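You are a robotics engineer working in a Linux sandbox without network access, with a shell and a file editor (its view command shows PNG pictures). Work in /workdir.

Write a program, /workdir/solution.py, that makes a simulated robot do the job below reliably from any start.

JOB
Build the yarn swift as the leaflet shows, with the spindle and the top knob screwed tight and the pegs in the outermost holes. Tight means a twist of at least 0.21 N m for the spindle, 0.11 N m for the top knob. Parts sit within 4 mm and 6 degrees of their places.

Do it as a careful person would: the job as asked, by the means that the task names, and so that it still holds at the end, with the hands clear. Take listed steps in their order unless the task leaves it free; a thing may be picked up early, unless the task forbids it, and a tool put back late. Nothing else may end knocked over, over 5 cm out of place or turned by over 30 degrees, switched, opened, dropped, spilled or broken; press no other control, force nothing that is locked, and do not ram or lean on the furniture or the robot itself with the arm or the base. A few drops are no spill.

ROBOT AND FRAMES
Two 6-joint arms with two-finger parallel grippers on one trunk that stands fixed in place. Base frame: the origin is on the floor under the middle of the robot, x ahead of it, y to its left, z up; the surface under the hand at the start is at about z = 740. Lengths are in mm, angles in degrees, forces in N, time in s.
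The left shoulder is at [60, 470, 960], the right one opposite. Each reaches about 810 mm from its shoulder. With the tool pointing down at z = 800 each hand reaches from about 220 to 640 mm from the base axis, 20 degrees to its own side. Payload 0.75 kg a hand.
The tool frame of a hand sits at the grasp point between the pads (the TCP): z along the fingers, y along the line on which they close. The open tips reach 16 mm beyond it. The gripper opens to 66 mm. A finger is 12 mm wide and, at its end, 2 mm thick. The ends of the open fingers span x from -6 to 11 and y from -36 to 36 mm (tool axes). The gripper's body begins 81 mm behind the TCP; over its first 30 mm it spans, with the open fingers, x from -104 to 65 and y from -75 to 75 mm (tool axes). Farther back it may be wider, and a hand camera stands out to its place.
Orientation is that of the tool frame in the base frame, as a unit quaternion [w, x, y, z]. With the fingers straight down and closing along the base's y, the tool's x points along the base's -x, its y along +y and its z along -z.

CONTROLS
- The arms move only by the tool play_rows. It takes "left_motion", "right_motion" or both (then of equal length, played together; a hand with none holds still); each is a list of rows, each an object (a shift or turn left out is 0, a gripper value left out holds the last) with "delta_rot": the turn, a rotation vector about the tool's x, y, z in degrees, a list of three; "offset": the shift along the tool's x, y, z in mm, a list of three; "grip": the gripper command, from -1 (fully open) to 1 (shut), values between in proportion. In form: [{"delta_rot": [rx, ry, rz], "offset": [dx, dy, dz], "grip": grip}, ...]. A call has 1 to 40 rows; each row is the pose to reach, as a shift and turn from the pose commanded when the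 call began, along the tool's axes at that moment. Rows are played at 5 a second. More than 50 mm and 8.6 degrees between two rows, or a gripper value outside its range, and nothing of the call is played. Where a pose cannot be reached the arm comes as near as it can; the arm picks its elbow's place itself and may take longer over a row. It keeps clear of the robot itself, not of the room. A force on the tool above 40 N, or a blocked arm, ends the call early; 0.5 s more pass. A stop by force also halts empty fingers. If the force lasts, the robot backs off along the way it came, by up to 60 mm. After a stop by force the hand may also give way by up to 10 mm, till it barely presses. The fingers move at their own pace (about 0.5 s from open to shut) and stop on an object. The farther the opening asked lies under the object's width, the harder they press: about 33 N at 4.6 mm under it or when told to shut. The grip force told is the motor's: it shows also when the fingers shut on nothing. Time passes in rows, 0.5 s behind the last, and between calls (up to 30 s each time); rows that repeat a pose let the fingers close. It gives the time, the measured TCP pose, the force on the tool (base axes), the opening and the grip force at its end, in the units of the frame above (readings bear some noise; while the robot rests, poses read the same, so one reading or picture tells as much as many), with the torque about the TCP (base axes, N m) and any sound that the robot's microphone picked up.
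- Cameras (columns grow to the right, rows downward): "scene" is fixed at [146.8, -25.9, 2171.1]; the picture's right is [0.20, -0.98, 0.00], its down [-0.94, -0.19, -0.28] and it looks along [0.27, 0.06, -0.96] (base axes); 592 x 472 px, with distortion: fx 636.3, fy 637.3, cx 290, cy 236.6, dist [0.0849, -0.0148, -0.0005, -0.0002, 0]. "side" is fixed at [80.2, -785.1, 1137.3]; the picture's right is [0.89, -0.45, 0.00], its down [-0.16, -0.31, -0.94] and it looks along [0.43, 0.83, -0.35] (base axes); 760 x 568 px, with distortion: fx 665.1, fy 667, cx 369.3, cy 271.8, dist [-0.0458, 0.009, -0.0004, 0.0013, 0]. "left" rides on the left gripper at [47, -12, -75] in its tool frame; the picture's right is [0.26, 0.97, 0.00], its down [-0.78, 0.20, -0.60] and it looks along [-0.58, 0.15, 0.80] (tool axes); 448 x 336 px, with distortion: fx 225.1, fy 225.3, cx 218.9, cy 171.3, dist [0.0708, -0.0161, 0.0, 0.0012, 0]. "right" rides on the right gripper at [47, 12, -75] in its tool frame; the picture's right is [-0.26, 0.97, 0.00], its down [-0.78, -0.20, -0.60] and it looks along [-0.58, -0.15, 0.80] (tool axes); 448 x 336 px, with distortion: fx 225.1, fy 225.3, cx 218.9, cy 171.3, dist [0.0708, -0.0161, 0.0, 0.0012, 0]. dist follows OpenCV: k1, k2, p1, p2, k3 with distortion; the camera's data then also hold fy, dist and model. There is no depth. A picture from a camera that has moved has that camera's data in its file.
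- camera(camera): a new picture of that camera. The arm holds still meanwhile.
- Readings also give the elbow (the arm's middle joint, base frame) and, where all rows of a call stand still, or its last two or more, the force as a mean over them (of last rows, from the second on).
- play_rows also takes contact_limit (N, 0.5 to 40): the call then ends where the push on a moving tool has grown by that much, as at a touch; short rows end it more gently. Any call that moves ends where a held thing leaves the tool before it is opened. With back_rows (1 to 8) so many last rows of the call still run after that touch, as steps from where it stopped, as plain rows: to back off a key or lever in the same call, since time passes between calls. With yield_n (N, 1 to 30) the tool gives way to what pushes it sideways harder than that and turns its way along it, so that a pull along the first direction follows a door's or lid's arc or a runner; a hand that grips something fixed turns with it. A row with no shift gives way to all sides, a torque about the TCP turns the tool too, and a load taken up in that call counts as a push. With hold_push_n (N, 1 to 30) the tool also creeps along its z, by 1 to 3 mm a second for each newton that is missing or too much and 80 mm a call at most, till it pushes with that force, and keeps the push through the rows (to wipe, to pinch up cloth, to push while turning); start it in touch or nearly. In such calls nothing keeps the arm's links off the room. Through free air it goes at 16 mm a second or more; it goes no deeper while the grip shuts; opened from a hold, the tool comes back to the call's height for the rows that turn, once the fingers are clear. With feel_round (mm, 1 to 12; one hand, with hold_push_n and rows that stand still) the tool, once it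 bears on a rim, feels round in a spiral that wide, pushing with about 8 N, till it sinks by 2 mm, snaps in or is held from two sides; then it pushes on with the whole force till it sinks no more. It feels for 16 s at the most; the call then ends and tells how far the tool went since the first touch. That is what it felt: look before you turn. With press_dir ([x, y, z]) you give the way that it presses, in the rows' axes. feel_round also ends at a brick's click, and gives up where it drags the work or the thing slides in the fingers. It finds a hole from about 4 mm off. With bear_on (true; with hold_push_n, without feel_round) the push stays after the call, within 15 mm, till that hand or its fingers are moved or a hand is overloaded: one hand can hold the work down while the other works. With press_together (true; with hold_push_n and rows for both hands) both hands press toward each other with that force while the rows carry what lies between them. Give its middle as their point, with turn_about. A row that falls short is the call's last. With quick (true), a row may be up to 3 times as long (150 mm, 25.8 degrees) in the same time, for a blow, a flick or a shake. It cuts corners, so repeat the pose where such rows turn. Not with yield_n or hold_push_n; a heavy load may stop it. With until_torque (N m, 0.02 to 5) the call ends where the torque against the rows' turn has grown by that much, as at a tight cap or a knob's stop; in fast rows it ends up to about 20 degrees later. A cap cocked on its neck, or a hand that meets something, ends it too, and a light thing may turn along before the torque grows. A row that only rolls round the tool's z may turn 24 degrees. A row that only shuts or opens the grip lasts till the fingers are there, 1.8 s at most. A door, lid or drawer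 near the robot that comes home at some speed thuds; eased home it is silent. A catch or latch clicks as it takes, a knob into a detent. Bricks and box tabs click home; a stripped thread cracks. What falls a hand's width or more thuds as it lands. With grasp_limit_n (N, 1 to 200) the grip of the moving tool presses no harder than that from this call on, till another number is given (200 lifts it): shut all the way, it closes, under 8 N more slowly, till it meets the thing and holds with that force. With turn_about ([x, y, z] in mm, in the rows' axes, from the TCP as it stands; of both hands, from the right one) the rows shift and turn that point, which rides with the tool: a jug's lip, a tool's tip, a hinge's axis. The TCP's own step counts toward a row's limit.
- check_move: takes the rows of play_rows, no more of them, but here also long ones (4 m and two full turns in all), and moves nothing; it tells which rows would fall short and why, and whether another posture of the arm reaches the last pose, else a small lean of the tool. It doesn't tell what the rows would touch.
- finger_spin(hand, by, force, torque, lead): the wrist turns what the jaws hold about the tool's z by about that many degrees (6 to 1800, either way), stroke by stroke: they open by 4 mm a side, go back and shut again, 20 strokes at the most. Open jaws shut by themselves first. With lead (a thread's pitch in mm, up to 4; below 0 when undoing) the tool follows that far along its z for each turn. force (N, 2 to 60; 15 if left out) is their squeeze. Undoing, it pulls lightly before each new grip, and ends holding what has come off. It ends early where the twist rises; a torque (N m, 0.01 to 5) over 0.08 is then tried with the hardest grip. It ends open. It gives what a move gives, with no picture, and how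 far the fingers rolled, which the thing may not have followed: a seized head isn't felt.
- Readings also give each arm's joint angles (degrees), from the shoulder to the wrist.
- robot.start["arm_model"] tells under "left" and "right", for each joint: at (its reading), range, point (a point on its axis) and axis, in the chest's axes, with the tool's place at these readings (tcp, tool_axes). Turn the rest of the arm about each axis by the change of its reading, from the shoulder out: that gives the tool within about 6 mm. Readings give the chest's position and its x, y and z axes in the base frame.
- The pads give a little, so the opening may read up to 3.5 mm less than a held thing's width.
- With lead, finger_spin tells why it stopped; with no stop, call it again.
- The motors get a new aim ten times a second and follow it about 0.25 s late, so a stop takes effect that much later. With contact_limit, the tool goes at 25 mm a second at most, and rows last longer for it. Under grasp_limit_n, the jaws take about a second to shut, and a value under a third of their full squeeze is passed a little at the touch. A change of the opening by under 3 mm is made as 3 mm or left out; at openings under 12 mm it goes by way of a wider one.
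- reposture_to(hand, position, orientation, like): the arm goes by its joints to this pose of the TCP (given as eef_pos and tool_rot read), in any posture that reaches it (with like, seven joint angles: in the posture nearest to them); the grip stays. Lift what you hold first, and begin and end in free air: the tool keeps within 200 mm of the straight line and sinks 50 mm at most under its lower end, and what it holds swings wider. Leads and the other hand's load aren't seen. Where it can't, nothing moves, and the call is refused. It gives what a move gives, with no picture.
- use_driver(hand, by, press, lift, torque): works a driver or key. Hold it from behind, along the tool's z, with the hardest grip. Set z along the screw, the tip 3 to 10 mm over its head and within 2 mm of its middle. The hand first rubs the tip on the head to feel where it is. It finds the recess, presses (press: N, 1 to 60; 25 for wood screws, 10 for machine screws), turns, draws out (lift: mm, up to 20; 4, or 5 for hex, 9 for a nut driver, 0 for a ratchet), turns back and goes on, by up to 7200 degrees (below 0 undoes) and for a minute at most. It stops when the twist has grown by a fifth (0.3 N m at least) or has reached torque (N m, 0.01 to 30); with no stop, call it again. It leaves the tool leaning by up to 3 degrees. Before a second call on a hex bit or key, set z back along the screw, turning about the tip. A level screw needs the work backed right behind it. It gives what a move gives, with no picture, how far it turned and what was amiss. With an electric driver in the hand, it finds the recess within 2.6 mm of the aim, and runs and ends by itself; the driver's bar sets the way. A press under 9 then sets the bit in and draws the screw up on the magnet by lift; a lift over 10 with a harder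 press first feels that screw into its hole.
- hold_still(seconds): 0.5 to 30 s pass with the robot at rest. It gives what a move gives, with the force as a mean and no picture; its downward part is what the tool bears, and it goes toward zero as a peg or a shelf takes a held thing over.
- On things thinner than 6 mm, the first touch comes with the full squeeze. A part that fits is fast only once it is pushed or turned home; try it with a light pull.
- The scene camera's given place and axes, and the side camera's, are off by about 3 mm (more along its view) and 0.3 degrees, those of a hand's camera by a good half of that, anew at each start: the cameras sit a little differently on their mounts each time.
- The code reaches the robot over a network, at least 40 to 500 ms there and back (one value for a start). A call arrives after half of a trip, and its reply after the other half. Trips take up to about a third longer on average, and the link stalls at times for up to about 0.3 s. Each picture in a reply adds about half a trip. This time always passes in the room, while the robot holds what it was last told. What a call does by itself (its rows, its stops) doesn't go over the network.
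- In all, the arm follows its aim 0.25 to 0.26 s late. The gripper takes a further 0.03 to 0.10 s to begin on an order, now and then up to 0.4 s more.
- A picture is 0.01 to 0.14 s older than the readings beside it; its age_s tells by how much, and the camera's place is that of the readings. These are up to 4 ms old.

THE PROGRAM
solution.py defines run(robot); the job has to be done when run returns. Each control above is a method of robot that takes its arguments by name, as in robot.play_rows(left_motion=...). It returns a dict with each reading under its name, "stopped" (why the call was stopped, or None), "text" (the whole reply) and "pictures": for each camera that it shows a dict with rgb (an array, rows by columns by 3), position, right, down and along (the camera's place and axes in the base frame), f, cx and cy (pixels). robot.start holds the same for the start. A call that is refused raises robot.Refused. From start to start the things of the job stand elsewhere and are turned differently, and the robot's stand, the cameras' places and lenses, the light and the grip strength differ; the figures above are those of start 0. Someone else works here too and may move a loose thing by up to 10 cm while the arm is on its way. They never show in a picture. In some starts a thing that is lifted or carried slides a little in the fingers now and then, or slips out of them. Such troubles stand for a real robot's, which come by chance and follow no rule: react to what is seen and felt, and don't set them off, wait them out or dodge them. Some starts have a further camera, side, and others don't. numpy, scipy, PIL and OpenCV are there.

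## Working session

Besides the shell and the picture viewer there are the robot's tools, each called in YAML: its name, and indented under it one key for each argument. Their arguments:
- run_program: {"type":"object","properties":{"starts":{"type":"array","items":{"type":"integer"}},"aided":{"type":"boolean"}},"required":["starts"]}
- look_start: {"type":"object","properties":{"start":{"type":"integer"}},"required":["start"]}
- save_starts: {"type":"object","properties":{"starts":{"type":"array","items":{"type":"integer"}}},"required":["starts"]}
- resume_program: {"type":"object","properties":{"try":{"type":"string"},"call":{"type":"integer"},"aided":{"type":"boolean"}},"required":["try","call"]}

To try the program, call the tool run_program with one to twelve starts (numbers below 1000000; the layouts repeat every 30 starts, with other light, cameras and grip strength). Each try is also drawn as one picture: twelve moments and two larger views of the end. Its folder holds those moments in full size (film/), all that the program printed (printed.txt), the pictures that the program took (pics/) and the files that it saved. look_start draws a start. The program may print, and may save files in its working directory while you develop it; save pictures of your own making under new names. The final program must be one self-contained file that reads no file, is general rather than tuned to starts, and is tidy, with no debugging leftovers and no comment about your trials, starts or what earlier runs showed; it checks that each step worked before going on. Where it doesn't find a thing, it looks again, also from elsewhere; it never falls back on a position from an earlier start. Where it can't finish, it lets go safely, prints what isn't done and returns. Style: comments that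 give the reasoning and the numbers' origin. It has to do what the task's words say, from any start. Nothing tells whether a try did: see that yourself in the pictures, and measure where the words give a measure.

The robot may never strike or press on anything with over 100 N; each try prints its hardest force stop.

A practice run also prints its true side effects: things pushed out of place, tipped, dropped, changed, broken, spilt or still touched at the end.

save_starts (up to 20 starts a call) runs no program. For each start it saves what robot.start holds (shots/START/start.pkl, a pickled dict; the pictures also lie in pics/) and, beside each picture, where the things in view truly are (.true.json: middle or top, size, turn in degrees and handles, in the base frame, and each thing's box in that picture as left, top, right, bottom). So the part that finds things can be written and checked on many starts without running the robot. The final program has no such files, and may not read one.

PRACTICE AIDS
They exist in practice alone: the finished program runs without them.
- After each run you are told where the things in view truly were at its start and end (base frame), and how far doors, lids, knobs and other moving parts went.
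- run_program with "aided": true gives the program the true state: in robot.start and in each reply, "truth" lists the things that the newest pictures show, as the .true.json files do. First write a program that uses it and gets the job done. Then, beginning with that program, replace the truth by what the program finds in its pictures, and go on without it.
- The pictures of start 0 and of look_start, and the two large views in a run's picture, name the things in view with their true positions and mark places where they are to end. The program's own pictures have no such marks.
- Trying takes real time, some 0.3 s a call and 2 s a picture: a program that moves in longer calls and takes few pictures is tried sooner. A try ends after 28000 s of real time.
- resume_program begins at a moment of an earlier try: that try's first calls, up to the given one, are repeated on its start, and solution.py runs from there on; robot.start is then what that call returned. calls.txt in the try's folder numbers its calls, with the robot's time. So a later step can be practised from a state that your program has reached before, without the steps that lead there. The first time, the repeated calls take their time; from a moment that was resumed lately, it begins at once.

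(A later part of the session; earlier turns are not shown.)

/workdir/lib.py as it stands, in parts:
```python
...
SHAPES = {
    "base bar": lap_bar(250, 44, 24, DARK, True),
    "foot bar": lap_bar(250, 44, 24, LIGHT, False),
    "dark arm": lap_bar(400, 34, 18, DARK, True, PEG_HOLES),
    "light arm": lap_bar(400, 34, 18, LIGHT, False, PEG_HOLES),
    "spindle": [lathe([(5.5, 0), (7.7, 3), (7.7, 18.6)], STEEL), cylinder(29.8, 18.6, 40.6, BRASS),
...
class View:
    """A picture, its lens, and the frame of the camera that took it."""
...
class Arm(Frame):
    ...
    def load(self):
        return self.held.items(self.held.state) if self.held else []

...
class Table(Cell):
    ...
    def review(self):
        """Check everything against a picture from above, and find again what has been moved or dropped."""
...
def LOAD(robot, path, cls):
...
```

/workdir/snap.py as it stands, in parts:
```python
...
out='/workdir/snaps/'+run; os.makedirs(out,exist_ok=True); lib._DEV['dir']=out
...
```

```bash
cd /workdir && cat replay.py && cat > t34.py <<'EOF'
"""review() on recorded scene pictures, from the saved states."""
import lib,glob,pickle,sys,os
from lib import *
from multiprocessing import Pool
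lib.SHOW=lambda *a:None
def calls(d):
    f=open(d+'/calls.pkl','rb'); out=[pickle.load(f)]
    while True:
        try: out.append(pickle.load(f))
        except Exception: return out
def one(d):
    C=calls(d); res=[]
    for p in sorted(glob.glob(d+'/state_*.pkl'),key=lambda p:int(p[:-4].split('_')[-1])):
        n=int(p[:-4].split('_')[-1]); job=LOAD(None,p,Job)
        for t in job.things: t.solids=SHAPES[t.kind]; t.touched=False
        if C[n][0]!='camera' or C[n][1]['camera']!='scene': continue
        logs=[]; lib.LOG=lambda *a: logs.append(a)
        job.overview=lambda: View(C[n][2]['pictures']['scene'],job.cameras['scene'])
        try: job.review()
        except Trouble as e: logs.append(('T',e))
        logs=[l for l in logs if not (l[0]=='review' and not l[1]) and not (l[0]=='nudged' and not l[1] and not l[3])]
        if logs: res.append('%s %s %s'%(d[5:],os.path.basename(p)[6:-4],str(logs[:3])[:220]))
    return res
if __name__=='__main__':
    with Pool(2) as p:
        for r in p.map(one,sorted(sum((glob.glob('runs/'+a) for a in sys.argv[1:]),[]))): print('\n'.join(r))
EOF
export OMP_NUM_THREADS=1 OPENBLAS_NUM_THREADS=1; time python3 t34.py '03[12]_start*' | sed 's/array//g' | cut -c1-230
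```

```text
"""Offline: feed a run's recorded replies to the current lib. usage: replay.py rundir [statefile [first call of the record]]"""
import sys,pickle,os,shutil,lib,re
def records(d):
    f=open(d+'/calls.pkl','rb'); out=[]
    while True:
        try: out.append(pickle.load(f))
        except EOFError: return out
class Replay:
    Refused=RuntimeError
    def __init__(s,d):
        r=records(d); s.start,s.calls,s.i=r[0],r[1:],0
        s.first=int(re.findall(r'^\[(\d+) ',open(d+'/log.txt').read(),re.M)[-1])-len(s.calls)
    def __getattr__(s,name):
        def f(**kw):
            if s.i>=len(s.calls): raise SystemExit('end of record')
            n,k,r=s.calls[s.i]; s.i+=1; lib._DEV['calls']+=1; lib._DEV['n']=0; lib._DEV['clock']=r.get('clock',lib._DEV['clock'])
            if n!=name or k.get('camera')!=kw.get('camera'): raise SystemExit('diverged at %d: %s vs %s'%(lib._DEV['calls'],n,name))
            return r
        return f
def fresh():
    shutil.rmtree('/workdir/off',ignore_errors=True); os.makedirs('/workdir/off'); lib._DEV['dir']='/workdir/off'
def load(d,state):
    """The job as it was saved, with a robot that replays from there."""
    R=Replay(d); job=lib.LOAD(R,d+'/'+state,lib.Job); R.i=lib._DEV['calls']-R.first
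    return job
def step(job):
    for thing,screwing in job.to_do()[:1]:
        if screwing: job.screw(thing,*lib.THREADS[thing.kind])
        elif thing is job.base: job.lay_base()
        else: job.put_on(thing)
class Hit(BaseException): pass
def state_before(d,call):
    import glob
    c=[(int(f.rsplit('_',1)[1][:-4]),os.path.basename(f)) for f in glob.glob(d+'/state_*.pkl')]
    return max(x for x in c if x[0]<call)[1]
def at(d,call):
    """Replay to the explain at a call; returns job, view, groups, guesses."""
    d='/workdir/runs/'+d; job=load(d,state_before(d,call)); old=lib.Table.explain
    def hook(self,view,groups,guesses=(),*a,**k):
        if lib._DEV['calls']==call: raise Hit(job,view,groups,guesses)
        return old(self,view,groups,guesses,*a,**k)
    lib.Table.explain=hook
    try:
        try: step(job)
        except lib.Trouble as t: job.recover()
        job.work()
    except Hit as h: return h.args
    finally: lib.Table.explain=old
def zoom(view,things,screens,px,half=30,scale=8):
    import numpy as np,cv2
    x0,y0=(np.round(px)-half).astype(int)
    im=((view.rgb[...,::-1]/255.)**.75*255).astype(np.uint8)
    im=cv2.warpAffine(im,np.array([[scale,0,-x0*scale],[0,scale,-y0*scale]],float),(2*half*scale,)*2,flags=cv2.INTER_CUBIC)
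    o=lib.Outline(view,things,screens); e,w=o.measure(view,3)
    for p,n,r,w in zip(o.pixels,o.normals,e,w):
        q=(p-[x0,y0])*scale
        cv2.circle(im,tuple(np.round(q).astype(int)),2,(0,255,0) if w>.3 else (255,0,255),-1)
        if w>.3: cv2.line(im,tuple(np.round(q).astype(int)),tuple(np.round(q+n*r*scale).astype(int)),(0,0,255),1)
    return im
def snap(f):
    """A snapshot of snap.py under the current lib: job, view, groups, guesses, args, kwargs."""
    import numpy as np
    job=lib.LOAD(None,f,lib.Job); s=job.snap; v=s['view']
    v.colour=v.rgb.astype(np.float32); v.grey,v.likely=v.colour.mean(2),lib.classify(v.rgb)
    for t in job.things: t.solids=lib.SHAPES[t.kind]
    for a in job.arms:
        for k,t in a.fingers.items(): t.solids=lib.FINGERS[k]
    return job,v,s['groups'],s['guesses'],s['a'],s['k']
if __name__=='__main__':
    fresh()
    if len(sys.argv)>2:
        job=load(sys.argv[1],sys.argv[2])
        try: step(job)
        except lib.Trouble as t: lib.LOG('TROUBLE',t); job.recover()
        job.work()
    else: lib.run(Replay(sys.argv[1]))
031_start0 darkarm_305 [('review', [('spacer', 1, 2)])]
031_start0 lightarm_347 [('review', [('washer', 0, 0), ('spacer', 0, 0)])]
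031_start0 washer_387 [('review', [('washer', 0, 0), ('spacer', 0, 0)])]
031_start0 knob_432 [('review', [('spindle', 1, 2), ('washer', 0, 0), ('spacer', 0, 0)])]
031_start0 knob_441 [('review', [('spindle', 1, 2), ('washer', 0, 0), ('spacer', 0, 0)])]
031_start0 knob_460 [('review', [('spindle', 1, 2), ('washer', 0, 0), ('spacer', 0, 0)])]
031_start0 knob_467 [('review', [('spindle', 1, 2), ('washer', 0, 0), ('spacer', 0, 0)])]
031_start0 knob_474 [('review', [('spindle', 1, 2), ('washer', 0, 0), ('spacer', 0, 0)])]
031_start0 knob_481 [('review', [('spindle', 1, 2), ('washer', 0, 0), ('spacer', 0, 0)])]
031_start13 darkarm_264 [('review', [('spacer', 1, 3)])]
031_start13 lightarm_311 [('review', [('washer', 0, 0), ('spacer', 0, 0)])]
031_start13 washer_349 [('review', [('washer', 0, 0), ('spacer', 0, 0)])]
031_start13 knob_388 [('review', [('spindle', 1, 2), ('washer', 0, 0), ('spacer', 0, 0)])]
031_start13 knob_437 [('review', [('spindle', 1, 1), ('washer', 0, 0), ('spacer', 0, 0)])]
031_start13 knob_464 [('review', [('spindle', 0, 0), ('washer', 0, 0), ('spacer', 0, 0)])]
031_start14 darkarm_232 [('review', [('spacer', 0, 1)])]
031_start14 darkarm_259 [('review', [('spacer', 0, 1)])]
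031_start19 darkarm_245 [('review', [('spacer', 0, 1)])]
031_start19 darkarm_329 [('review', [('spacer', 1, 1)])]
031_start19 darkarm_360 [('review', [('spacer', 1, 1)])]
031_start19 darkarm_415 [('review', [('spacer', 1, 1)])]
031_start19 darkarm_447 [('review', [('spacer', 1, 1)])]
031_start19 darkarm_466 [('review', [('dark arm', 35, 67), ('spacer', 1, 1)]), ('nudged', [], 'blank', ['dark arm']), ('find', 'dark arm', True, [(0.81, 0.51, ([463., 157.])), (0.68, 0.47, ([356., 156.])), (0.65, 0.48, ([620., 15
031_start3 darkarm_231 [('review', [('spindle', 5, 10), ('spacer', 1, 3)])]
031_start3 lightarm_279 [('review', [('washer', 0, 0), ('spacer', 0, 0)])]
031_start3 washer_321 [('review', [('washer', 0, 0), ('spacer', 0, 0)])]
031_start3 washer_330 [('review', [('washer', 0, 0), ('spacer', 0, 0)])]
031_start3 washer_331 [('review', [('washer', 0, 0), ('spacer', 0, 0)])]
031_start3 washer_332 [('review', [('washer', 0, 0), ('spacer', 0, 0)])]
031_start3 washer_333 [('review', [('washer', 0, 0), ('spacer', 0, 0)])]
031_start3 washer_334 [('review', [('washer', 0, 0), ('spacer', 0, 0)])]
031_start7 lightarm_317 [('review', [('spindle', 6, 11), ('washer', 0, 0), ('spacer', 1, 3)])]
031_start7 washer_354 [('review', [('washer', 0, 0), ('spacer', 0, 0)])]
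031_start7 knob_383 [('review', [('spindle', 1, 2), ('washer', 0, 0), ('spacer', 0, 0)])]
031_start7 knob_screw_412 [('review', [('spindle', 0, 0), ('washer', 0, 0), ('spacer', 0, 0)])]
031_start7 peg_488 [('review', [('spindle', 0, 1), ('washer', 0, 0), ('spacer', 0, 0)])]
031_start7 peg_513 [('review', [('spindle', 0, 1), ('washer', 3, 6), ('washer', 0, 0), ('spacer', 0, 0)])]
031_start7 peg_538 [('review', [('spindle', 0, 1), ('washer', 3, 6), ('washer', 0, 0), ('spacer', 0, 0)])]
031_start7 peg_579 [('review', [('spindle', 0, 1), ('washer', 1, 5), ('washer', 0, 0), ('spacer', 0, 0)])]
031_start7 peg_642 [('review', [('spindle', 0, 1), ('washer', 0, 0), ('spacer', 0, 0)])]
032_start0 spindle_142 [('review', [('spindle', 10, 17)])]
032_start13 darkarm_254 [('review', [('spacer', 1, 2)])]
032_start13 darkarm_274 [('review', [('spacer', 1, 2)])]
032_start13 lightarm_324 [('review', [('washer', 0, 0), ('spacer', 0, 0)])]
032_start13 washer_369 [('review', [('washer', 0, 0), ('spacer', 0, 0)])]
032_start14 darkarm_244 [('review', [('spacer', 0, 1)])]
032_start14 lightarm_272 [('review', [('washer', 0, 0), ('spacer', 0, 0)])]
032_start14 washer_298 [('review', [('washer', 0, 0), ('spacer', 0, 0)])]
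032_start14 knob_328 [('review', [('spindle', 1, 2), ('washer', 0, 0), ('spacer', 0, 0)])]
032_start14 knob_screw_357 [('review', [('spindle', 0, 0), ('washer', 0, 0), ('spacer', 0, 0)])]
032_start14 peg_436 [('review', [('spindle', 0, 0), ('washer', 0, 0), ('washer', 2, 5), ('spacer', 0, 0)])]
032_start14 peg_464 [('review', [('spindle', 0, 0), ('washer', 0, 0), ('washer', 1, 4), ('spacer', 0, 0)])]
032_start14 peg_493 [('review', [('spindle', 0, 0), ('washer', 0, 0), ('washer', 2, 5), ('spacer', 0, 0)])]
032_start14 peg_545 [('review', [('spindle', 0, 0), ('washer', 0, 0), ('washer', 1, 4), ('spacer', 0, 0)])]
032_start19 footbar_104 [('nudged', [('base bar', ([-0.56,  5.36,  0.  ]))], 'blank', [])]
032_start19 footbar_135 [('nudged', [('base bar', ([-0.38,  5.32,  0.  ]))], 'blank', [])]
032_start19 footbar_168 [('nudged', [('base bar', ([-0.28,  5.37,  0.  ]))], 'blank', [])]
032_start19 footbar_196 [('nudged', [('base bar', ([-0.26,  5.38,  0.  ]))], 'blank', [])]
032_start19 footbar_225 [('nudged', [('base bar', ([-0.25,  5.37,  0.  ]))], 'blank', [])]
032_start5 darkarm_301 [('review', [('spacer', 0, 1)])]
032_start5 lightarm_336 [('review', [('washer', 0, 0), ('spacer', 1, 1)])]
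032_start5 washer_369 [('review', [('washer', 0, 0), ('spacer', 0, 0)])]
032_start5 knob_399 [('review', [('spindle', 1, 1), ('washer', 0, 0), ('spacer', 0, 0)])]
032_start5 knob_screw_428 [('review', [('spindle', 0, 0), ('washer', 0, 0), ('spacer', 0, 0)])]
032_start5 peg_497 [('review', [('spindle', 0, 0), ('washer', 2, 4), ('washer', 0, 0), ('spacer', 0, 0)])]
032_start5 peg_525 [('review', [('spindle', 0, 0), ('washer', 0, 0), ('spacer', 0, 0), ('peg', 0, 0)])]
032_start5 peg_593 [('review', [('spindle', 0, 0), ('washer', 1, 4), ('washer', 0, 0), ('spacer', 0, 0)])]
032_start5 peg_601 [('review', [('spindle', 0, 0), ('washer', 1, 4), ('washer', 0, 0), ('spacer', 0, 0)])]
032_start5 peg_602 [('review', [('spindle', 0, 0), ('washer', 1, 4), ('washer', 0, 0), ('spacer', 0, 0)])]
032_start5 peg_603 [('review', [('spindle', 0, 0), ('washer', 1, 4), ('washer', 0, 0), ('spacer', 0, 0)])]
032_start5 peg_604 [('review', [('spindle', 0, 0), ('washer', 1, 4), ('washer', 0, 0), ('spacer', 0, 0)])]
032_start9 spindle_115 [('nudged', [('spindle', ([-0.43, -3.4 , -0.14]))], 'blank', [])]
032_start9 lightarm_351 [('review', [('washer', 0, 0), ('spacer', 0, 1)])]
032_start9 washer_409 [('review', [('washer', 0, 0), ('spacer', 0, 0)])]
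032_start9 knob_449 [('review', [('spindle', 1, 3), ('washer', 0, 0), ('spacer', 0, 0)])]
032_start9 knob_screw_498 [('review', [('spindle', 0, 2), ('washer', 0, 0), ('spacer', 0, 0)])]
032_start9 peg_573 [('review', [('spindle', 0, 3), ('washer', 0, 0), ('washer', 3, 5), ('spacer', 0, 0)])]
032_start9 peg_628 [('review', [('spindle', 0, 3), ('washer', 0, 0), ('washer', 2, 6), ('spacer', 0, 0), ('peg', 2, 8)])]
032_start9 peg_635 [('review', [('spindle', 0, 3), ('washer', 0, 0), ('washer', 2, 6), ('spacer', 0, 0), ('peg', 11, 25)]), ('explain', [('peg', 2, 8, '')]), ('explain', [('peg', 4, 8, '')])]
032_start9 peg_642 [('review', [('spindle', 0, 3), ('washer', 0, 0), ('washer', 2, 6), ('spacer', 0, 0), ('peg', 11, 25)]), ('explain', [('peg', 2, 8, '')]), ('explain', [('peg', 4, 8, '')])]
032_start9 peg_649 [('review', [('spindle', 0, 3), ('washer', 0, 0), ('washer', 2, 6), ('spacer', 0, 0), ('peg', 11, 25)]), ('explain', [('peg', 2, 8, '')]), ('explain', [('peg', 4, 8, '')])]
032_start9 peg_656 [('review', [('spindle', 0, 3), ('washer', 0, 0), ('washer', 3, 6), ('spacer', 0, 0), ('peg', 11, 25)]), ('explain', [('peg', 2, 8, '')]), ('explain', [('peg', 4, 8, '')])]
real	0m25.334s
user	0m37.413s
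sys	0m2.183s
```

run_program:
  starts: [32,40,52,43,39,30,41,56]

```text
start 32: the program ran to its end; ended at 1054 s after 563 calls; force stops 0; side effects: none; picture: runs/033_start32/film.png
truly, at the start (base frame, mm): swift base bar middle [557.0, -288.0, 752.0], turned 106.0 degrees; swift foot bar middle [318.0, 297.0, 752.0], turned -88.0 degrees; spacer middle [497.0, 165.0, 750.0], turned -15.0 degrees; thick washer middle [403.0, 55.0, 744.0], turned 42.0 degrees; swift arm middle [260.0, -295.0, 749.0], turned -87.0 degrees; swift arm middle [207.0, 187.0, 749.0], turned -89.0 degrees; thick washer middle [271.0, 59.0, 744.0], turned 60.0 degrees; yarn peg middle [390.0, -228.0, 807.0], turned -98.0 degrees; yarn peg middle [384.0, -276.0, 807.0], turned -98.0 degrees; yarn peg middle [377.0, -324.0, 807.0], turned -98.0 degrees; yarn peg middle [371.0, -371.0, 807.0], turned -98.0 degrees; spindle middle [519.0, 17.0, 755.0], turned 87.0 degrees; top knob middle [501.0, -88.0, 752.0], turned -54.0 degrees; steel rod middle [486.0, -578.0, 836.0], turned -90.0 degrees; peg block middle [380.0, -300.0, 755.0], turned -98.0 degrees; steel rod middle [486.0, -628.0, 836.0], turned -90.0 degrees
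truly, at the end (base frame, mm): swift base bar middle [412.0, 151.0, 752.0], turned 81.0 degrees; swift foot bar middle [412.0, 151.0, 752.0], turned -9.0 degrees; spacer middle [412.0, 151.0, 796.0], turned -19.0 degrees; thick washer middle [412.0, 151.0, 810.0], turned 37.0 degrees; swift arm middle [412.0, 151.0, 823.0], turned 141.0 degrees; swift arm middle [212.0, 185.0, 749.0], turned -89.0 degrees; thick washer middle [271.0, 59.0, 744.0], turned 60.0 degrees; yarn peg middle [390.0, -228.0, 807.0], turned -98.0 degrees; yarn peg middle [384.0, -276.0, 807.0], turned -98.0 degrees; yarn peg middle [377.0, -324.0, 807.0], turned -98.0 degrees; yarn peg middle [371.0, -371.0, 807.0], turned -98.0 degrees; spindle middle [412.0, 151.0, 798.0], turned -167.0 degrees; top knob middle [501.0, -88.0, 752.0], turned -54.0 degrees; steel rod middle [486.0, -628.0, 836.0], turned -90.0 degrees; steel rod middle [486.0, -678.0, 836.0], turned -90.0 degrees; steel rod middle [486.0, -578.0, 836.0], turned -90.0 degrees
Stopped because no hand can take the light arm to its place. Not done: fit the light arm, fit the washer, fit the knob, fit the peg, fit the peg, fit the peg, fit the peg.

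start 40: the program ran to its end; ended at 1385 s after 745 calls; force stops 0; side effects: none; picture: runs/033_start40/film.png
truly, at the start (base frame, mm): swift base bar middle [432.0, 13.0, 752.0], turned -13.0 degrees; swift foot bar middle [306.0, 372.0, 752.0], turned -88.0 degrees; spacer middle [415.0, 301.0, 750.0], turned -51.0 degrees; thick washer middle [347.0, -357.0, 744.0], turned -85.0 degrees; swift arm middle [228.0, -163.0, 749.0], turned 96.0 degrees; swift arm middle [219.0, 261.0, 749.0], turned -96.0 degrees; thick washer middle [410.0, 185.0, 744.0], turned 105.0 degrees; yarn peg middle [360.0, -139.0, 807.0], turned -104.0 degrees; yarn peg middle [348.0, -186.0, 807.0], turned -104.0 degrees; yarn peg middle [337.0, -233.0, 807.0], turned -104.0 degrees; yarn peg middle [325.0, -279.0, 807.0], turned -104.0 degrees; spindle middle [513.0, 261.0, 755.0], turned -79.0 degrees; top knob middle [342.0, 149.0, 752.0], turned -99.0 degrees; peg block middle [342.0, -209.0, 755.0], turned -104.0 degrees; steel rod middle [486.0, -428.0, 836.0], turned -90.0 degrees; steel rod middle [486.0, -478.0, 836.0], turned -90.0 degrees
truly, at the end (base frame, mm): swift base bar middle [397.0, 114.0, 752.0], turned -99.0 degrees; swift foot bar middle [397.0, 114.0, 752.0], turned -8.0 degrees; spacer middle [398.0, 114.0, 796.0], turned -82.0 degrees; thick washer middle [398.0, 114.0, 836.0], turned 0.0 degrees; swift arm middle [398.0, 114.0, 823.0], turned -65.0 degrees; swift arm middle [398.0, 114.0, 823.0], turned -154.0 degrees; thick washer middle [398.0, 114.0, 810.0], turned -100.0 degrees; yarn peg middle [235.0, 34.0, 876.0], turned -79.0 degrees; yarn peg middle [475.0, -50.0, 876.0], turned 11.0 degrees; yarn peg middle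 [560.0, 194.0, 876.0], turned 102.0 degrees; yarn peg middle [320.0, 278.0, 876.0], turned 149.0 degrees; spindle middle [397.0, 114.0, 798.0], turned -9.0 degrees; top knob middle [397.0, 114.0, 853.0], turned -129.0 degrees; yarn guide post middle [408.0, -590.0, 808.0], turned -90.0 degrees; cork brake ring middle [278.0, -580.0, 744.0], turned -90.0 degrees; steel rod middle [486.0, -528.0, 836.0], turned -90.0 degrees
The swift is built.

start 52: the program ran to its end; ended at 374 s after 170 calls; force stops 0; side effects: none; picture: runs/033_start52/film.png
truly, at the start (base frame, mm): swift base bar middle [551.0, 21.0, 752.0], turned 9.0 degrees; swift foot bar middle [503.0, 232.0, 752.0], turned -170.0 degrees; spacer middle [628.0, 319.0, 750.0], turned -20.0 degrees; thick washer middle [599.0, -95.0, 744.0], turned -171.0 degrees; swift arm middle [355.0, -138.0, 749.0], turned -89.0 degrees; swift arm middle [312.0, 292.0, 749.0], turned -89.0 degrees; thick washer middle [434.0, -119.0, 744.0], turned 169.0 degrees; yarn peg middle [546.0, -163.0, 807.0], turned -88.0 degrees; yarn peg middle [548.0, -211.0, 807.0], turned -88.0 degrees; yarn peg middle [549.0, -259.0, 807.0], turned -88.0 degrees; yarn peg middle [551.0, -307.0, 807.0], turned -88.0 degrees; spindle middle [539.0, 495.0, 755.0], turned 165.0 degrees; top knob middle [467.0, 355.0, 752.0], turned 17.0 degrees; peg block middle [548.0, -235.0, 755.0], turned -88.0 degrees; cork brake ring middle [378.0, -470.0, 744.0], turned -90.0 degrees; steel rod middle [586.0, -478.0, 836.0], turned -90.0 degrees
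truly, at the end (base frame, mm): swift base bar middle [517.0, 134.0, 752.0], turned 0.0 degrees; swift foot bar middle [517.0, 135.0, 752.0], turned 90.0 degrees; spacer middle [628.0, 319.0, 750.0], turned -20.0 degrees; thick washer middle [461.0, -56.0, 744.0], turned -83.0 degrees; swift arm middle [355.0, -138.0, 749.0], turned -89.0 degrees; swift arm middle [312.0, 292.0, 749.0], turned -89.0 degrees; thick washer middle [434.0, -119.0, 744.0], turned 169.0 degrees; yarn peg middle [546.0, -163.0, 807.0], turned -88.0 degrees; yarn peg middle [548.0, -211.0, 807.0], turned -88.0 degrees; yarn peg middle [549.0, -259.0, 807.0], turned -88.0 degrees; yarn peg middle [551.0, -307.0, 807.0], turned -88.0 degrees; spindle middle [557.0, 547.0, 746.0], turned 11.0 degrees; top knob middle [467.0, 355.0, 752.0], turned 17.0 degrees; cork brake ring middle [378.0, -630.0, 744.0], turned -90.0 degrees; cork brake ring middle [408.0, -550.0, 744.0], turned -90.0 degrees; yarn guide post middle [508.0, -640.0, 808.0], turned -90.0 degrees
Stopped because the spindle is not as it was. Not done: fit the spindle, fit the spacer, fit the washer, fit the dark arm, fit the light arm, fit the washer, fit the knob, fit the peg, fit the peg, fit the peg, fit the peg.

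start 43: the program ran to its end; ended at 1263 s after 665 calls; force stops 0; side effects: none; picture: runs/033_start43/film.png
truly, at the start (base frame, mm): swift base bar middle [498.0, 59.0, 752.0], turned -25.0 degrees; swift foot bar middle [346.0, 313.0, 752.0], turned -86.0 degrees; spacer middle [441.0, 315.0, 750.0], turned 158.0 degrees; thick washer middle [394.0, -110.0, 744.0], turned 86.0 degrees; swift arm middle [280.0, -220.0, 749.0], turned -90.0 degrees; swift arm middle [255.0, 199.0, 749.0], turned -88.0 degrees; thick washer middle [501.0, -103.0, 744.0], turned -140.0 degrees; yarn peg middle [345.0, -227.0, 807.0], turned -81.0 degrees; yarn peg middle [353.0, -275.0, 807.0], turned -81.0 degrees; yarn peg middle [361.0, -322.0, 807.0], turned -81.0 degrees; yarn peg middle [368.0, -369.0, 807.0], turned -81.0 degrees; spindle middle [445.0, 228.0, 755.0], turned 146.0 degrees; top knob middle [674.0, 275.0, 752.0], turned -27.0 degrees; peg block middle [357.0, -298.0, 755.0], turned -81.0 degrees; steel rod middle [536.0, -528.0, 836.0], turned -90.0 degrees; cork brake ring middle [328.0, -520.0, 744.0], turned -90.0 degrees
truly, at the end (base frame, mm): swift base bar middle [446.0, 84.0, 752.0], turned 41.0 degrees; swift foot bar middle [446.0, 84.0, 752.0], turned -48.0 degrees; spacer middle [447.0, 84.0, 796.0], turned -179.0 degrees; thick washer middle [447.0, 84.0, 836.0], turned -75.0 degrees; swift arm middle [447.0, 84.0, 823.0], turned 124.0 degrees; swift arm middle [447.0, 84.0, 823.0], turned -145.0 degrees; thick washer middle [447.0, 84.0, 810.0], turned 41.0 degrees; yarn peg middle [298.0, -19.0, 876.0], turned -55.0 degrees; yarn peg middle [548.0, -66.0, 876.0], turned 65.0 degrees; yarn peg middle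 [346.0, 235.0, 876.0], turned 124.0 degrees; yarn peg middle [596.0, 187.0, 876.0], turned 156.0 degrees; spindle middle [446.0, 84.0, 798.0], turned 135.0 degrees; top knob middle [446.0, 84.0, 853.0], turned -64.0 degrees; cork brake ring middle [328.0, -680.0, 744.0], turned -90.0 degrees; cork brake ring middle [358.0, -600.0, 744.0], turned -90.0 degrees; cork brake ring middle [328.0, -520.0, 744.0], turned -90.0 degrees
The swift is built.

start 39: the program ran to its end; ended at 1414 s after 757 calls; force stops 0; side effects: none; picture: runs/033_start39/film.png
truly, at the start (base frame, mm): swift base bar middle [381.0, 17.0, 752.0], turned 75.0 degrees; swift foot bar middle [305.0, 308.0, 752.0], turned -96.0 degrees; spacer middle [478.0, 96.0, 750.0], turned 65.0 degrees; thick washer middle [503.0, 22.0, 744.0], turned 74.0 degrees; swift arm middle [226.0, -207.0, 749.0], turned -89.0 degrees; swift arm middle [219.0, 296.0, 749.0], turned -90.0 degrees; thick washer middle [396.0, 211.0, 744.0], turned 6.0 degrees; yarn peg middle [371.0, -221.0, 807.0], turned -65.0 degrees; yarn peg middle [392.0, -265.0, 807.0], turned -65.0 degrees; yarn peg middle [412.0, -308.0, 807.0], turned -65.0 degrees; yarn peg middle [432.0, -352.0, 807.0], turned -65.0 degrees; spindle middle [539.0, 157.0, 755.0], turned -4.0 degrees; top knob middle [566.0, 103.0, 752.0], turned 23.0 degrees; peg block middle [402.0, -287.0, 755.0], turned -65.0 degrees; spindle block middle [418.0, 440.0, 754.0], turned -90.0 degrees; steel rod middle [486.0, -478.0, 836.0], turned -90.0 degrees
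truly, at the end (base frame, mm): swift base bar middle [394.0, 236.0, 752.0], turned 92.0 degrees; swift foot bar middle [395.0, 236.0, 752.0], turned 2.0 degrees; spacer middle [395.0, 236.0, 796.0], turned 80.0 degrees; thick washer middle [394.0, 236.0, 836.0], turned -25.0 degrees; swift arm middle [394.0, 236.0, 823.0], turned 139.0 degrees; swift arm middle [394.0, 236.0, 823.0], turned -130.0 degrees; thick washer middle [394.0, 236.0, 810.0], turned -163.0 degrees; yarn peg middle [278.0, 98.0, 876.0], turned -40.0 degrees; yarn peg middle [532.0, 118.0, 876.0], turned 64.0 degrees; yarn peg middle [511.0, 374.0, 876.0], turned 154.0 degrees; yarn peg middle [257.0, 354.0, 876.0], turned -143.0 degrees; spindle middle [394.0, 236.0, 798.0], turned -47.0 degrees; top knob middle [394.0, 236.0, 853.0], turned -24.0 degrees; yarn guide post middle [408.0, -640.0, 808.0], turned -90.0 degrees; cork brake ring middle [278.0, -630.0, 744.0], turned -90.0 degrees; steel rod middle [486.0, -578.0, 836.0], turned -90.0 degrees
The swift is built.

start 30: the program ran to its end; ended at 1378 s after 729 calls; force stops 0; side effects: none; picture: runs/033_start30/film.png
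truly, at the start (base frame, mm): swift base bar middle [537.0, -28.0, 752.0], turned -5.0 degrees; swift foot bar middle [411.0, 321.0, 752.0], turned -95.0 degrees; spacer middle [605.0, 277.0, 750.0], turned -145.0 degrees; thick washer middle [575.0, -128.0, 744.0], turned -133.0 degrees; swift arm middle [320.0, -199.0, 749.0], turned -97.0 degrees; swift arm middle [315.0, 267.0, 749.0], turned -92.0 degrees; thick washer middle [477.0, 124.0, 744.0], turned 101.0 degrees; yarn peg middle [486.0, -226.0, 807.0], turned -99.0 degrees; yarn peg middle [478.0, -274.0, 807.0], turned -99.0 degrees; yarn peg middle [470.0, -321.0, 807.0], turned -99.0 degrees; yarn peg middle [462.0, -368.0, 807.0], turned -99.0 degrees; spindle middle [685.0, 126.0, 755.0], turned -85.0 degrees; top knob middle [514.0, 465.0, 752.0], turned -21.0 degrees; peg block middle [474.0, -297.0, 755.0], turned -99.0 degrees
truly, at the end (base frame, mm): swift base bar middle [477.0, 168.0, 752.0], turned 48.0 degrees; swift foot bar middle [477.0, 168.0, 752.0], turned -42.0 degrees; spacer middle [477.0, 167.0, 796.0], turned 177.0 degrees; thick washer middle [477.0, 168.0, 836.0], turned -106.0 degrees; swift arm middle [477.0, 168.0, 823.0], turned 57.0 degrees; swift arm middle [477.0, 169.0, 823.0], turned 146.0 degrees; thick washer middle [477.0, 168.0, 810.0], turned -119.0 degrees; yarn peg middle [379.0, 17.0, 876.0], turned -78.0 degrees; yarn peg middle [326.0, 269.0, 876.0], turned 178.0 degrees; yarn peg middle [575.0, 321.0, 876.0], turned 113.0 degrees; yarn peg middle [632.0, 69.0, 876.0], turned 90.0 degrees; spindle middle [477.0, 168.0, 798.0], turned -26.0 degrees; top knob middle [477.0, 168.0, 853.0], turned -4.0 degrees; cork brake ring middle [378.0, -680.0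, 744.0], turned -90.0 degrees; cork brake ring middle [408.0, -600.0, 744.0], turned -90.0 degrees; cork brake ring middle [378.0, -520.0, 744.0], turned -90.0 degrees
The swift is built.

start 41: the program ran to its end; ended at 1408 s after 755 calls; force stops 0; side effects: none; picture: runs/033_start41/film.png
truly, at the start (base frame, mm): swift base bar middle [412.0, -74.0, 752.0], turned -93.0 degrees; swift foot bar middle [348.0, 235.0, 752.0], turned -91.0 degrees; spacer middle [486.0, -56.0, 750.0], turned -130.0 degrees; thick washer middle [569.0, -90.0, 744.0], turned -150.0 degrees; swift arm middle [308.0, -310.0, 749.0], turned -94.0 degrees; swift arm middle [272.0, 200.0, 749.0], turned -88.0 degrees; thick washer middle [297.0, -57.0, 744.0], turned -158.0 degrees; yarn peg middle [457.0, -292.0, 807.0], turned -100.0 degrees; yarn peg middle [448.0, -339.0, 807.0], turned -100.0 degrees; yarn peg middle [440.0, -386.0, 807.0], turned -100.0 degrees; yarn peg middle [432.0, -434.0, 807.0], turned -100.0 degrees; spindle middle [657.0, 333.0, 755.0], turned -83.0 degrees; top knob middle [505.0, 192.0, 752.0], turned -94.0 degrees; peg block middle [444.0, -363.0, 755.0], turned -100.0 degrees; spindle block middle [468.0, 340.0, 754.0], turned -90.0 degrees
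truly, at the end (base frame, mm): swift base bar middle [449.0, 75.0, 752.0], turned 39.0 degrees; swift foot bar middle [449.0, 75.0, 752.0], turned -51.0 degrees; spacer middle [449.0, 75.0, 796.0], turned -135.0 degrees; thick washer middle [450.0, 75.0, 810.0], turned 4.0 degrees; swift arm middle [450.0, 75.0, 823.0], turned 92.0 degrees; swift arm middle [450.0, 75.0, 823.0], turned -179.0 degrees; thick washer middle [450.0, 75.0, 836.0], turned -50.0 degrees; yarn peg middle [455.0, -105.0, 876.0], turned -73.0 degrees; yarn peg middle [269.0, 73.0, 876.0], turned -148.0 degrees; yarn peg middle [444.0, 256.0, 876.0], turned 123.0 degrees; yarn peg middle [631.0, 78.0, 876.0], turned 102.0 degrees; spindle middle [449.0, 75.0, 798.0], turned 145.0 degrees; top knob middle [449.0, 75.0, 853.0], turned -107.0 degrees; cork brake ring middle [358.0, -650.0, 744.0], turned -90.0 degrees; cork brake ring middle [328.0, -570.0, 744.0], turned -90.0 degrees; cork brake ring middle [328.0, -730.0, 744.0], turned -90.0 degrees
The swift is built.

start 56: the program ran to its end; ended at 1401 s after 710 calls; force stops 0; side effects: none; picture: runs/033_start56/film.png
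truly, at the start (base frame, mm): swift base bar middle [388.0, -6.0, 752.0], turned -72.0 degrees; swift foot bar middle [364.0, 279.0, 752.0], turned 94.0 degrees; spacer middle [580.0, 150.0, 750.0], turned -5.0 degrees; thick washer middle [453.0, -186.0, 744.0], turned -54.0 degrees; swift arm middle [267.0, -253.0, 749.0], turned -91.0 degrees; swift arm middle [262.0, 208.0, 749.0], turned 95.0 degrees; thick washer middle [569.0, -16.0, 744.0], turned -121.0 degrees; yarn peg middle [400.0, -279.0, 807.0], turned -69.0 degrees; yarn peg middle [417.0, -324.0, 807.0], turned -69.0 degrees; yarn peg middle [434.0, -368.0, 807.0], turned -69.0 degrees; yarn peg middle [452.0, -413.0, 807.0], turned -69.0 degrees; spindle middle [534.0, 296.0, 755.0], turned -134.0 degrees; top knob middle [522.0, 94.0, 752.0], turned 165.0 degrees; peg block middle [426.0, -346.0, 755.0], turned -69.0 degrees; steel rod middle [536.0, -528.0, 836.0], turned -90.0 degrees; cork brake ring middle [328.0, -520.0, 744.0], turned -90.0 degrees
truly, at the end (base frame, mm): swift base bar middle [439.0, 107.0, 752.0], turned -130.0 degrees; swift foot bar middle [439.0, 107.0, 752.0], turned 140.0 degrees; spacer middle [439.0, 107.0, 796.0], turned -19.0 degrees; thick washer middle [439.0, 107.0, 836.0], turned -173.0 degrees; swift arm middle [439.0, 107.0, 823.0], turned -138.0 degrees; swift arm middle [439.0, 107.0, 823.0], turned -47.0 degrees; thick washer middle [439.0, 107.0, 810.0], turned 128.0 degrees; yarn peg middle [305.0, -14.0, 876.0], turned -48.0 degrees; yarn peg middle [563.0, -25.0, 876.0], turned 58.0 degrees; yarn peg middle [574.0, 229.0, 876.0], turned 146.0 degrees; yarn peg middle [316.0, 239.0, 876.0], turned -123.0 degrees; spindle middle [439.0, 107.0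, 798.0], turned 169.0 degrees; top knob middle [439.0, 107.0, 853.0], turned 146.0 degrees; cork brake ring middle [328.0, -680.0, 744.0], turned -90.0 degrees; cork brake ring middle [358.0, -600.0, 744.0], turned -90.0 degrees; yarn guide post middle [458.0, -690.0, 808.0], turned -90.0 degrees
The swift is built.
```

```bash
cd /workdir && cat sumlog.sh seg.sh && ./sumlog.sh runs/033_start* | cut -c1-260
```

```text
#!/bin/bash
# the steps and troubles of some runs
for d in "$@"; do echo "== $d"; grep -a 'TROUBLE\|RETRY\|RECOVER\|STOPPED\|Error\|felt\|tight at\|cpu\|SAVED' $d/log.txt | grep -av 'torque grew\|it sank' | sed 's/ after call.*//; s/; the commanded.*//; s/STOPPED play_rows stopped in//' | awk '{ if ($3=="SAVED") {printf "%s ", $4} else {printf "\n  %s\n", substr($0,1,150)} }' | grep -v '^$'; done
#!/bin/bash
# log lines of a run between two calls, without the explain lines (only the first of each call)
awk -F'[][ ]' -v a=$2 -v b=$3 '$2>=a && $2<=b { if ($0 ~ /explain/) { if (last!=$2) print; last=$2 } else print }' runs/$1/log.txt | sed 's/; the commanded.*//; s/STOPPED play_rows stopped in//' | cut -c1-${4:-150}
== runs/033_start30
  [24 71] TROUBLE base bar the spacer and the knob are not told apart
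basebar_31 footbar_69 
  [101 181] RETRY the foot bar does not go into its place
  [110 193] RETRY the foot bar does not go into its place
spindle_126 spindle_screw_169 
  [240 485] tight at 4.6
spacer_243 
  [245 499] TROUBLE spacer the spacer is not as it was
spacer_250 
  [270 535] RETRY the spacer does not go into its place
washer_291 darkarm_318 
  [365 691] felt [-4.83 -0.05 -0.58]
lightarm_372 
  [406 759] felt [-5.44  1.85  8.59]
washer_413 knob_460 knob_screw_487 
  [567 1117] tight at 100.51
peg_570 peg_613 peg_649 peg_688 
  [729 1378] cpu 64.99
== runs/033_start32
basebar_35 footbar_105 spindle_177 spindle_screw_217 
  [293 583] tight at 5.28
spacer_307 washer_354 
  [377 731] felt [ 0.55 -1.73 -0.55]
darkarm_394 lightarm_445 
  [458 874] TROUBLE light arm the light arm is not as it was
lightarm_463 
  [473 901] TROUBLE light arm the light arm is not as it was
lightarm_478 
  [491 930] TROUBLE light arm the light arm is not as it was
lightarm_496 
  [507 958] TROUBLE light arm the light arm is not as it was
lightarm_512 
  [524 986] TROUBLE light arm the light arm is not as it was
lightarm_529 
  [540 1013] TROUBLE light arm no hand can take the light arm to its place
lightarm_545 
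  [556 1040] TROUBLE light arm no hand can take the light arm to its place
lightarm_561 
  [561 1049] TROUBLE light arm no hand can take the light arm to its place
lightarm_562 
  [562 1049] TROUBLE light arm no hand can take the light arm to its place
lightarm_563 
  [563 1049] TROUBLE light arm no hand can take the light arm to its place
  [563 1049] cpu 64.33
== runs/033_start39
basebar_24 footbar_63 
  [87 162] RETRY the foot bar does not go into its place
spindle_107 
  [149 259] RETRY the spindle does not go into its place
  [158 271] RETRY the spindle does not go into its place
  [168 292] felt [-7.1  -0.17 -0.26]
spindle_screw_176 
  [254 514] tight at 4.64
spacer_257 washer_287 darkarm_312 
  [353 689] felt [-6.31 -0.23 -0.92]
lightarm_360 
  [412 776] felt [ 0.19 -0.23  7.87]
washer_419 knob_467 knob_screw_519 
  [587 1133] tight at 100.49
peg_590 peg_615 
  [650 1238] RETRY the peg has caught on the rim of its hole
peg_667 peg_704 
  [757 1414] cpu 77.02
== runs/033_start40
basebar_24 
  [28 75] TROUBLE base bar the knob is not as it was
basebar_33 footbar_74 
  [94 177] RETRY the foot bar does not go into its place
spindle_136 spindle_screw_163 
  [239 479] tight at 4.38
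spacer_242 washer_268 darkarm_296 
  [354 678] felt [ 1.45 -0.9  26.45]
  [356 695] felt [-5.7  -0.36 -0.59]
lightarm_363 
  [392 759] felt [-5.66  2.2  10.77]
washer_399 knob_449 knob_screw_489 
  [556 1106] tight at 101.11
peg_559 
  [585 1145] RETRY the peg has caught on the rim of its hole
peg_602 
  [640 1226] RETRY the peg has caught on the rim of its hole
peg_661 peg_703 
  [745 1385] cpu 72.68
== runs/033_start41
basebar_24 
  [27 86] TROUBLE base bar the base bar is not as it was
basebar_33 footbar_58 
  [78 173] RETRY the foot bar does not go into its place
spindle_98 spindle_screw_144 
  [230 496] tight at 5.05
spacer_233 
  [235 515] TROUBLE spacer the spacer is not as it was
spacer_240 
  [278 581] felt [-0.02  2.13 -0.36]
washer_285 darkarm_317 lightarm_396 
  [436 822] felt [ 0.19  1.09 10.22]
washer_443 knob_472 knob_screw_514 
  [590 1145] tight at 101.06
peg_593 peg_629 peg_675 peg_712 
  [755 1408] cpu 74.84
== runs/033_start43
basebar_24 
  [28 79] TROUBLE base bar the base bar is not as it was
basebar_33 
  [35 99] TROUBLE base bar the base bar is not as it was
basebar_40 footbar_61 spindle_86 spindle_screw_115 
  [186 432] tight at 4.56
spacer_189 
  [211 474] felt [ 1.25 -1.47 -0.92]
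washer_218 darkarm_266 lightarm_319 washer_356 
  [376 737] RETRY the washer does not go into its place
  [391 756] felt [ 1.45 -1.66 -1.27]
knob_398 knob_screw_441 
  [516 1029] tight at 101.13
peg_519 peg_554 peg_582 peg_630 
  [665 1263] cpu 63.41
== runs/033_start52
basebar_24 footbar_70 spindle_94 
  [103 230] TROUBLE spindle the spindle is not between the jaws
spindle_108 
  [110 244] TROUBLE spindle the spindle is not as it was
spindle_115 
  [117 258] TROUBLE spindle the spindle is not as it was
spindle_122 
  [124 273] TROUBLE spindle the spindle is not as it was
spindle_129 
  [131 288] TROUBLE spindle the spindle is not as it was
spindle_136 
  [138 304] TROUBLE spindle the spindle is not as it was
spindle_143 
  [145 319] TROUBLE spindle the spindle is not as it was
spindle_150 
  [152 334] TROUBLE spindle the spindle is not as it was
spindle_157 
  [159 350] TROUBLE spindle the spindle is not as it was
spindle_164 
  [166 365] TROUBLE spindle the spindle is not as it was
  [170 374] cpu 36.26
== runs/033_start56
basebar_24 footbar_66 spindle_100 spindle_screw_125 
  [198 440] tight at 5.55
spacer_201 
  [225 485] TROUBLE spacer the spacer is not seen on the swift
spacer_230 washer_234 darkarm_266 
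  [325 665] RETRY the dark arm does not go into its place
  [340 690] felt [-3.09  1.6  -0.21]
lightarm_347 washer_386 
  [424 841] felt [-0.58 -0.51 -0.91]
knob_431 knob_screw_456 
  [536 1105] tight at 101.15
peg_539 peg_565 peg_622 peg_669 
  [710 1401] cpu 67.36
```

```bash
cd /workdir && ./seg.sh 033_start32 24 36 170; echo ...; ./seg.sh 033_start32 445 480 170; echo; ./seg.sh 033_start52 94 122 200
```

```text
[24 70] explain [('spacer', 32, 40, '')]
[24 70] drag light arm left 12.0 -20
[27 77] explain [('light arm', 249, 290, '')]
[27 77] sight light arm [ 0.72 -0.86  0.  ]
[32 83] dragged [15.75  2.68 -2.86]
[35 86] explain [('light arm', 228, 277, '')]
[35 86] sight light arm [-13.51  -2.03   0.  ]
[35 86] SAVED basebar_35 after call 35
[35 86] site 2.24 [415. 150. 740.] 90.0
[35 86] shift washer left 0.0 (32, 45, 0.0, False) [320.   5. 740.]
...
[445 855] review []
[445 855] nudged [('light arm', array([-5.08,  0.35, -0.  ]))] blank []
[445 855] SAVED lightarm_445 after call 445
[445 855] present light arm inf 0 inf
[445 855] drag light arm left 12.0 -20
[448 864] explain [('light arm', 234, 235, '')]
[448 864] sight light arm [-0.57 -0.56 -0.  ]
[455 872] dragged [17.27  2.24 -2.77]
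[458 874] explain [('light arm', 12, 235, '')]
[458 874] find light arm True [(0.66, 0.74, array([203., 145.])), (0.66, 0.79, array([201., 251.]))]
[458 874] TROUBLE light arm the light arm is not as it was
[463 883] review [('light arm', 46, 83)]
[463 883] nudged [] blank ['light arm']
[463 883] find light arm True [(0.68, 0.93, array([202., 191.]))]
[463 883] SAVED lightarm_463 after call 463
[463 883] present light arm inf 0 inf
[463 883] drag light arm left 12.0 -20
[466 893] explain [('light arm', 227, 233, '')]
[466 893] sight light arm [-0.1  -0.75 -0.  ]
[470 898] dragged [18.4   1.03 -3.15]
[473 901] explain [('light arm', 8, 238, 'blank')]
[473 901] find light arm True [(0.66, 0.7, array([202., 139.])), (0.65, 0.69, array([200., 282.])), (0.49, 0.61, array([204.,  40.]))]
[473 901] TROUBLE light arm the light arm is not as it was
[478 910] review [('light arm', 44, 89)]
[478 910] nudged [] blank ['light arm']
[478 910] find light arm True [(0.68, 0.93, array([201., 191.]))]
[478 910] SAVED lightarm_478 after call 478
[478 910] present light arm inf 0 inf
[478 910] drag light arm left 12.0 -20

[94 214] review []
[94 214] nudged [] blank []
[94 214] SAVED spindle_94 after call 94
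[94 214] fetch spindle inf None
[94 214] shift spindle left 12.18 (29.5, 42.5, 0.0, False) [595.9 361.5 754.9]
[96 221] explain [('spindle', 44, 78, '')]
[96 221] sight spindle [-2.16  2.67  0.01]
[98 223] explain [('spindle', 48, 94, '')]
[98 223] sight spindle [-0.53  0.68 -0.04]
[103 230] shut spindle 1.3 29.5
[103 230] TROUBLE spindle the spindle is not between the jaws
[108 238] review [('spindle', 6, 18)]
[108 238] nudged [] blank ['spindle']
[108 238] find spindle True [(0.48, 0.41, array([592., 546.])), (0.44, 0.41, array([533., 546.])), (0.39, 0.66, array([566., 561.]))]
[108 238] SAVED spindle_108 after call 108
[108 238] fetch spindle 7.25 ('left', 37.98346966340918, (29.5, 42.5, 0.0, False))
[110 244] explain [('spindle', 14, 59, '')]
[110 244] find spindle False [(0.38, 0.13, array([538., 524.])), (0.35, 0.15, array([569., 483.])), (0.33, 0.34, array([594., 524.]))]
[110 244] TROUBLE spindle the spindle is not as it was
[115 253] review []
[115 253] nudged [] blank []
[115 253] find spindle True [(0.5, 0.41, array([592., 546.])), (0.46, 0.41, array([533., 546.])), (0.39, 0.66, array([566., 560.]))]
[115 253] SAVED spindle_115 after call 115
[115 253] fetch spindle 7.65 ('left', 37.99381326153568, (29.5, 42.5, 0.0, False))
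[117 258] explain [('spindle', 13, 60, 'blank')]
[117 258] find spindle False [(0.4, 0.45, array([537., 532.])), (0.38, 0.12, array([568., 483.])), (0.31, 0.24, array([592., 531.]))]
[117 258] TROUBLE spindle the spindle is not as it was
[122 268] review []
[122 268] nudged [] blank []
[122 268] find spindle True [(0.5, 0.41, array([592., 546.])), (0.46, 0.41, array([533., 546.])), (0.39, 0.68, array([566., 560.]))]
[122 268] SAVED spindle_122 after call 122
[122 268] fetch spindle 7.75 ('left', 37.99226795508838, (29.5, 39.5, 0.8, False))
```

```bash
cd /workdir && grep -a 'drag' runs/033_start*/log.txt | cut -c1-150; ls runs/033_start52/ | tr '\n' ' ' | cut -c1-1500
```

```text
runs/033_start32/log.txt:[24 70] drag light arm left 12.0 -20
runs/033_start32/log.txt:[32 83] dragged [15.75  2.68 -2.86]
runs/033_start32/log.txt:[95 187] drag light arm left 12.0 -20
runs/033_start32/log.txt:[102 202] dragged [18.53  0.77 -2.75]
runs/033_start32/log.txt:[166 283] drag light arm left 12.0 -20
runs/033_start32/log.txt:[174 299] dragged [20.23  0.7  -3.26]
runs/033_start32/log.txt:[204 346] drag light arm left 12.0 -20
runs/033_start32/log.txt:[214 363] dragged [18.47 -0.03 -2.25]
runs/033_start32/log.txt:[296 591] drag light arm left 12.0 -20
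runs/033_start32/log.txt:[304 606] dragged [18.75  1.02 -2.21]
runs/033_start32/log.txt:[343 663] drag light arm left 12.0 -20
runs/033_start32/log.txt:[351 679] dragged [18.24  1.12 -2.8 ]
runs/033_start32/log.txt:[384 743] drag light arm left 12.0 -20
runs/033_start32/log.txt:[391 757] dragged [17.95  1.99 -4.58]
runs/033_start32/log.txt:[445 855] drag light arm left 12.0 -20
runs/033_start32/log.txt:[455 872] dragged [17.27  2.24 -2.77]
runs/033_start32/log.txt:[463 883] drag light arm left 12.0 -20
runs/033_start32/log.txt:[470 898] dragged [18.4   1.03 -3.15]
runs/033_start32/log.txt:[478 910] drag light arm left 12.0 -20
runs/033_start32/log.txt:[488 928] dragged [17.53  1.59 -1.97]
runs/033_start32/log.txt:[496 939] drag light arm left 12.0 -20
runs/033_start32/log.txt:[504 955] dragged [18.63  2.06 -3.48]
runs/033_start32/log.txt:[512 966] drag light arm left 12.0 -20
runs/033_start32/log.txt:[521 984] dragged [16.39  0.87 -2.88]
runs/033_start32/log.txt:[529 995] drag light arm left 12.0 -20
runs/033_start32/log.txt:[537 1011] dragged [ 9.42 -0.61 -0.74]
runs/033_start32/log.txt:[545 1022] drag light arm left 12.0 -20
runs/033_start32/log.txt:[553 1038] dragged [11.28 -0.97 -0.13]
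runs/033_start40/log.txt:[126 216] drag light arm left 0.0 -30
runs/033_start40/log.txt:[133 231] dragged [23.59 -5.99  0.28]
calls.pkl calls.txt film film.png fit003_0.jpg fit005_0.jpg fit007_0.jpg fit009_0.jpg fit011_0.jpg fit014_0.jpg fit016_0.jpg fit018_0.jpg fit020_0.jpg fit022_0.jpg fit024_0.jpg fit024_1.jpg fit027_0.jpg fit029_0.jpg fit033_0.jpg fit035_0.jpg fit038_0.jpg fit046_0.jpg fit049_0.jpg fit051_0.jpg fit057_0.jpg fit059_0.jpg fit061_0.jpg fit068_0.jpg fit070_0.jpg fit072_0.jpg fit074_0.jpg fit077_0.jpg fit079_0.jpg fit081_0.jpg fit083_0.jpg fit092_0.jpg fit094_0.jpg fit096_0.jpg fit098_0.jpg fit108_0.jpg fit110_0.jpg fit115_0.jpg fit117_0.jpg fit122_0.jpg fit124_0.jpg fit129_0.jpg fit131_0.jpg fit136_0.jpg fit138_0.jpg fit143_0.jpg fit145_0.jpg fit150_0.jpg fit152_0.jpg fit157_0.jpg fit159_0.jpg fit164_0.jpg fit166_0.jpg log.txt pics printed.txt solution.py state_basebar_24.pkl state_footbar_70.pkl state_spindle_108.pkl state_spindle_115.pkl state_spindle_122.pkl state_spindle_129.pkl state_spindle_136.pkl state_spindle_143.pkl state_spindle_150.pkl state_spindle_157.pkl state_spindle_164.pkl state_spindle_94.pkl 
```

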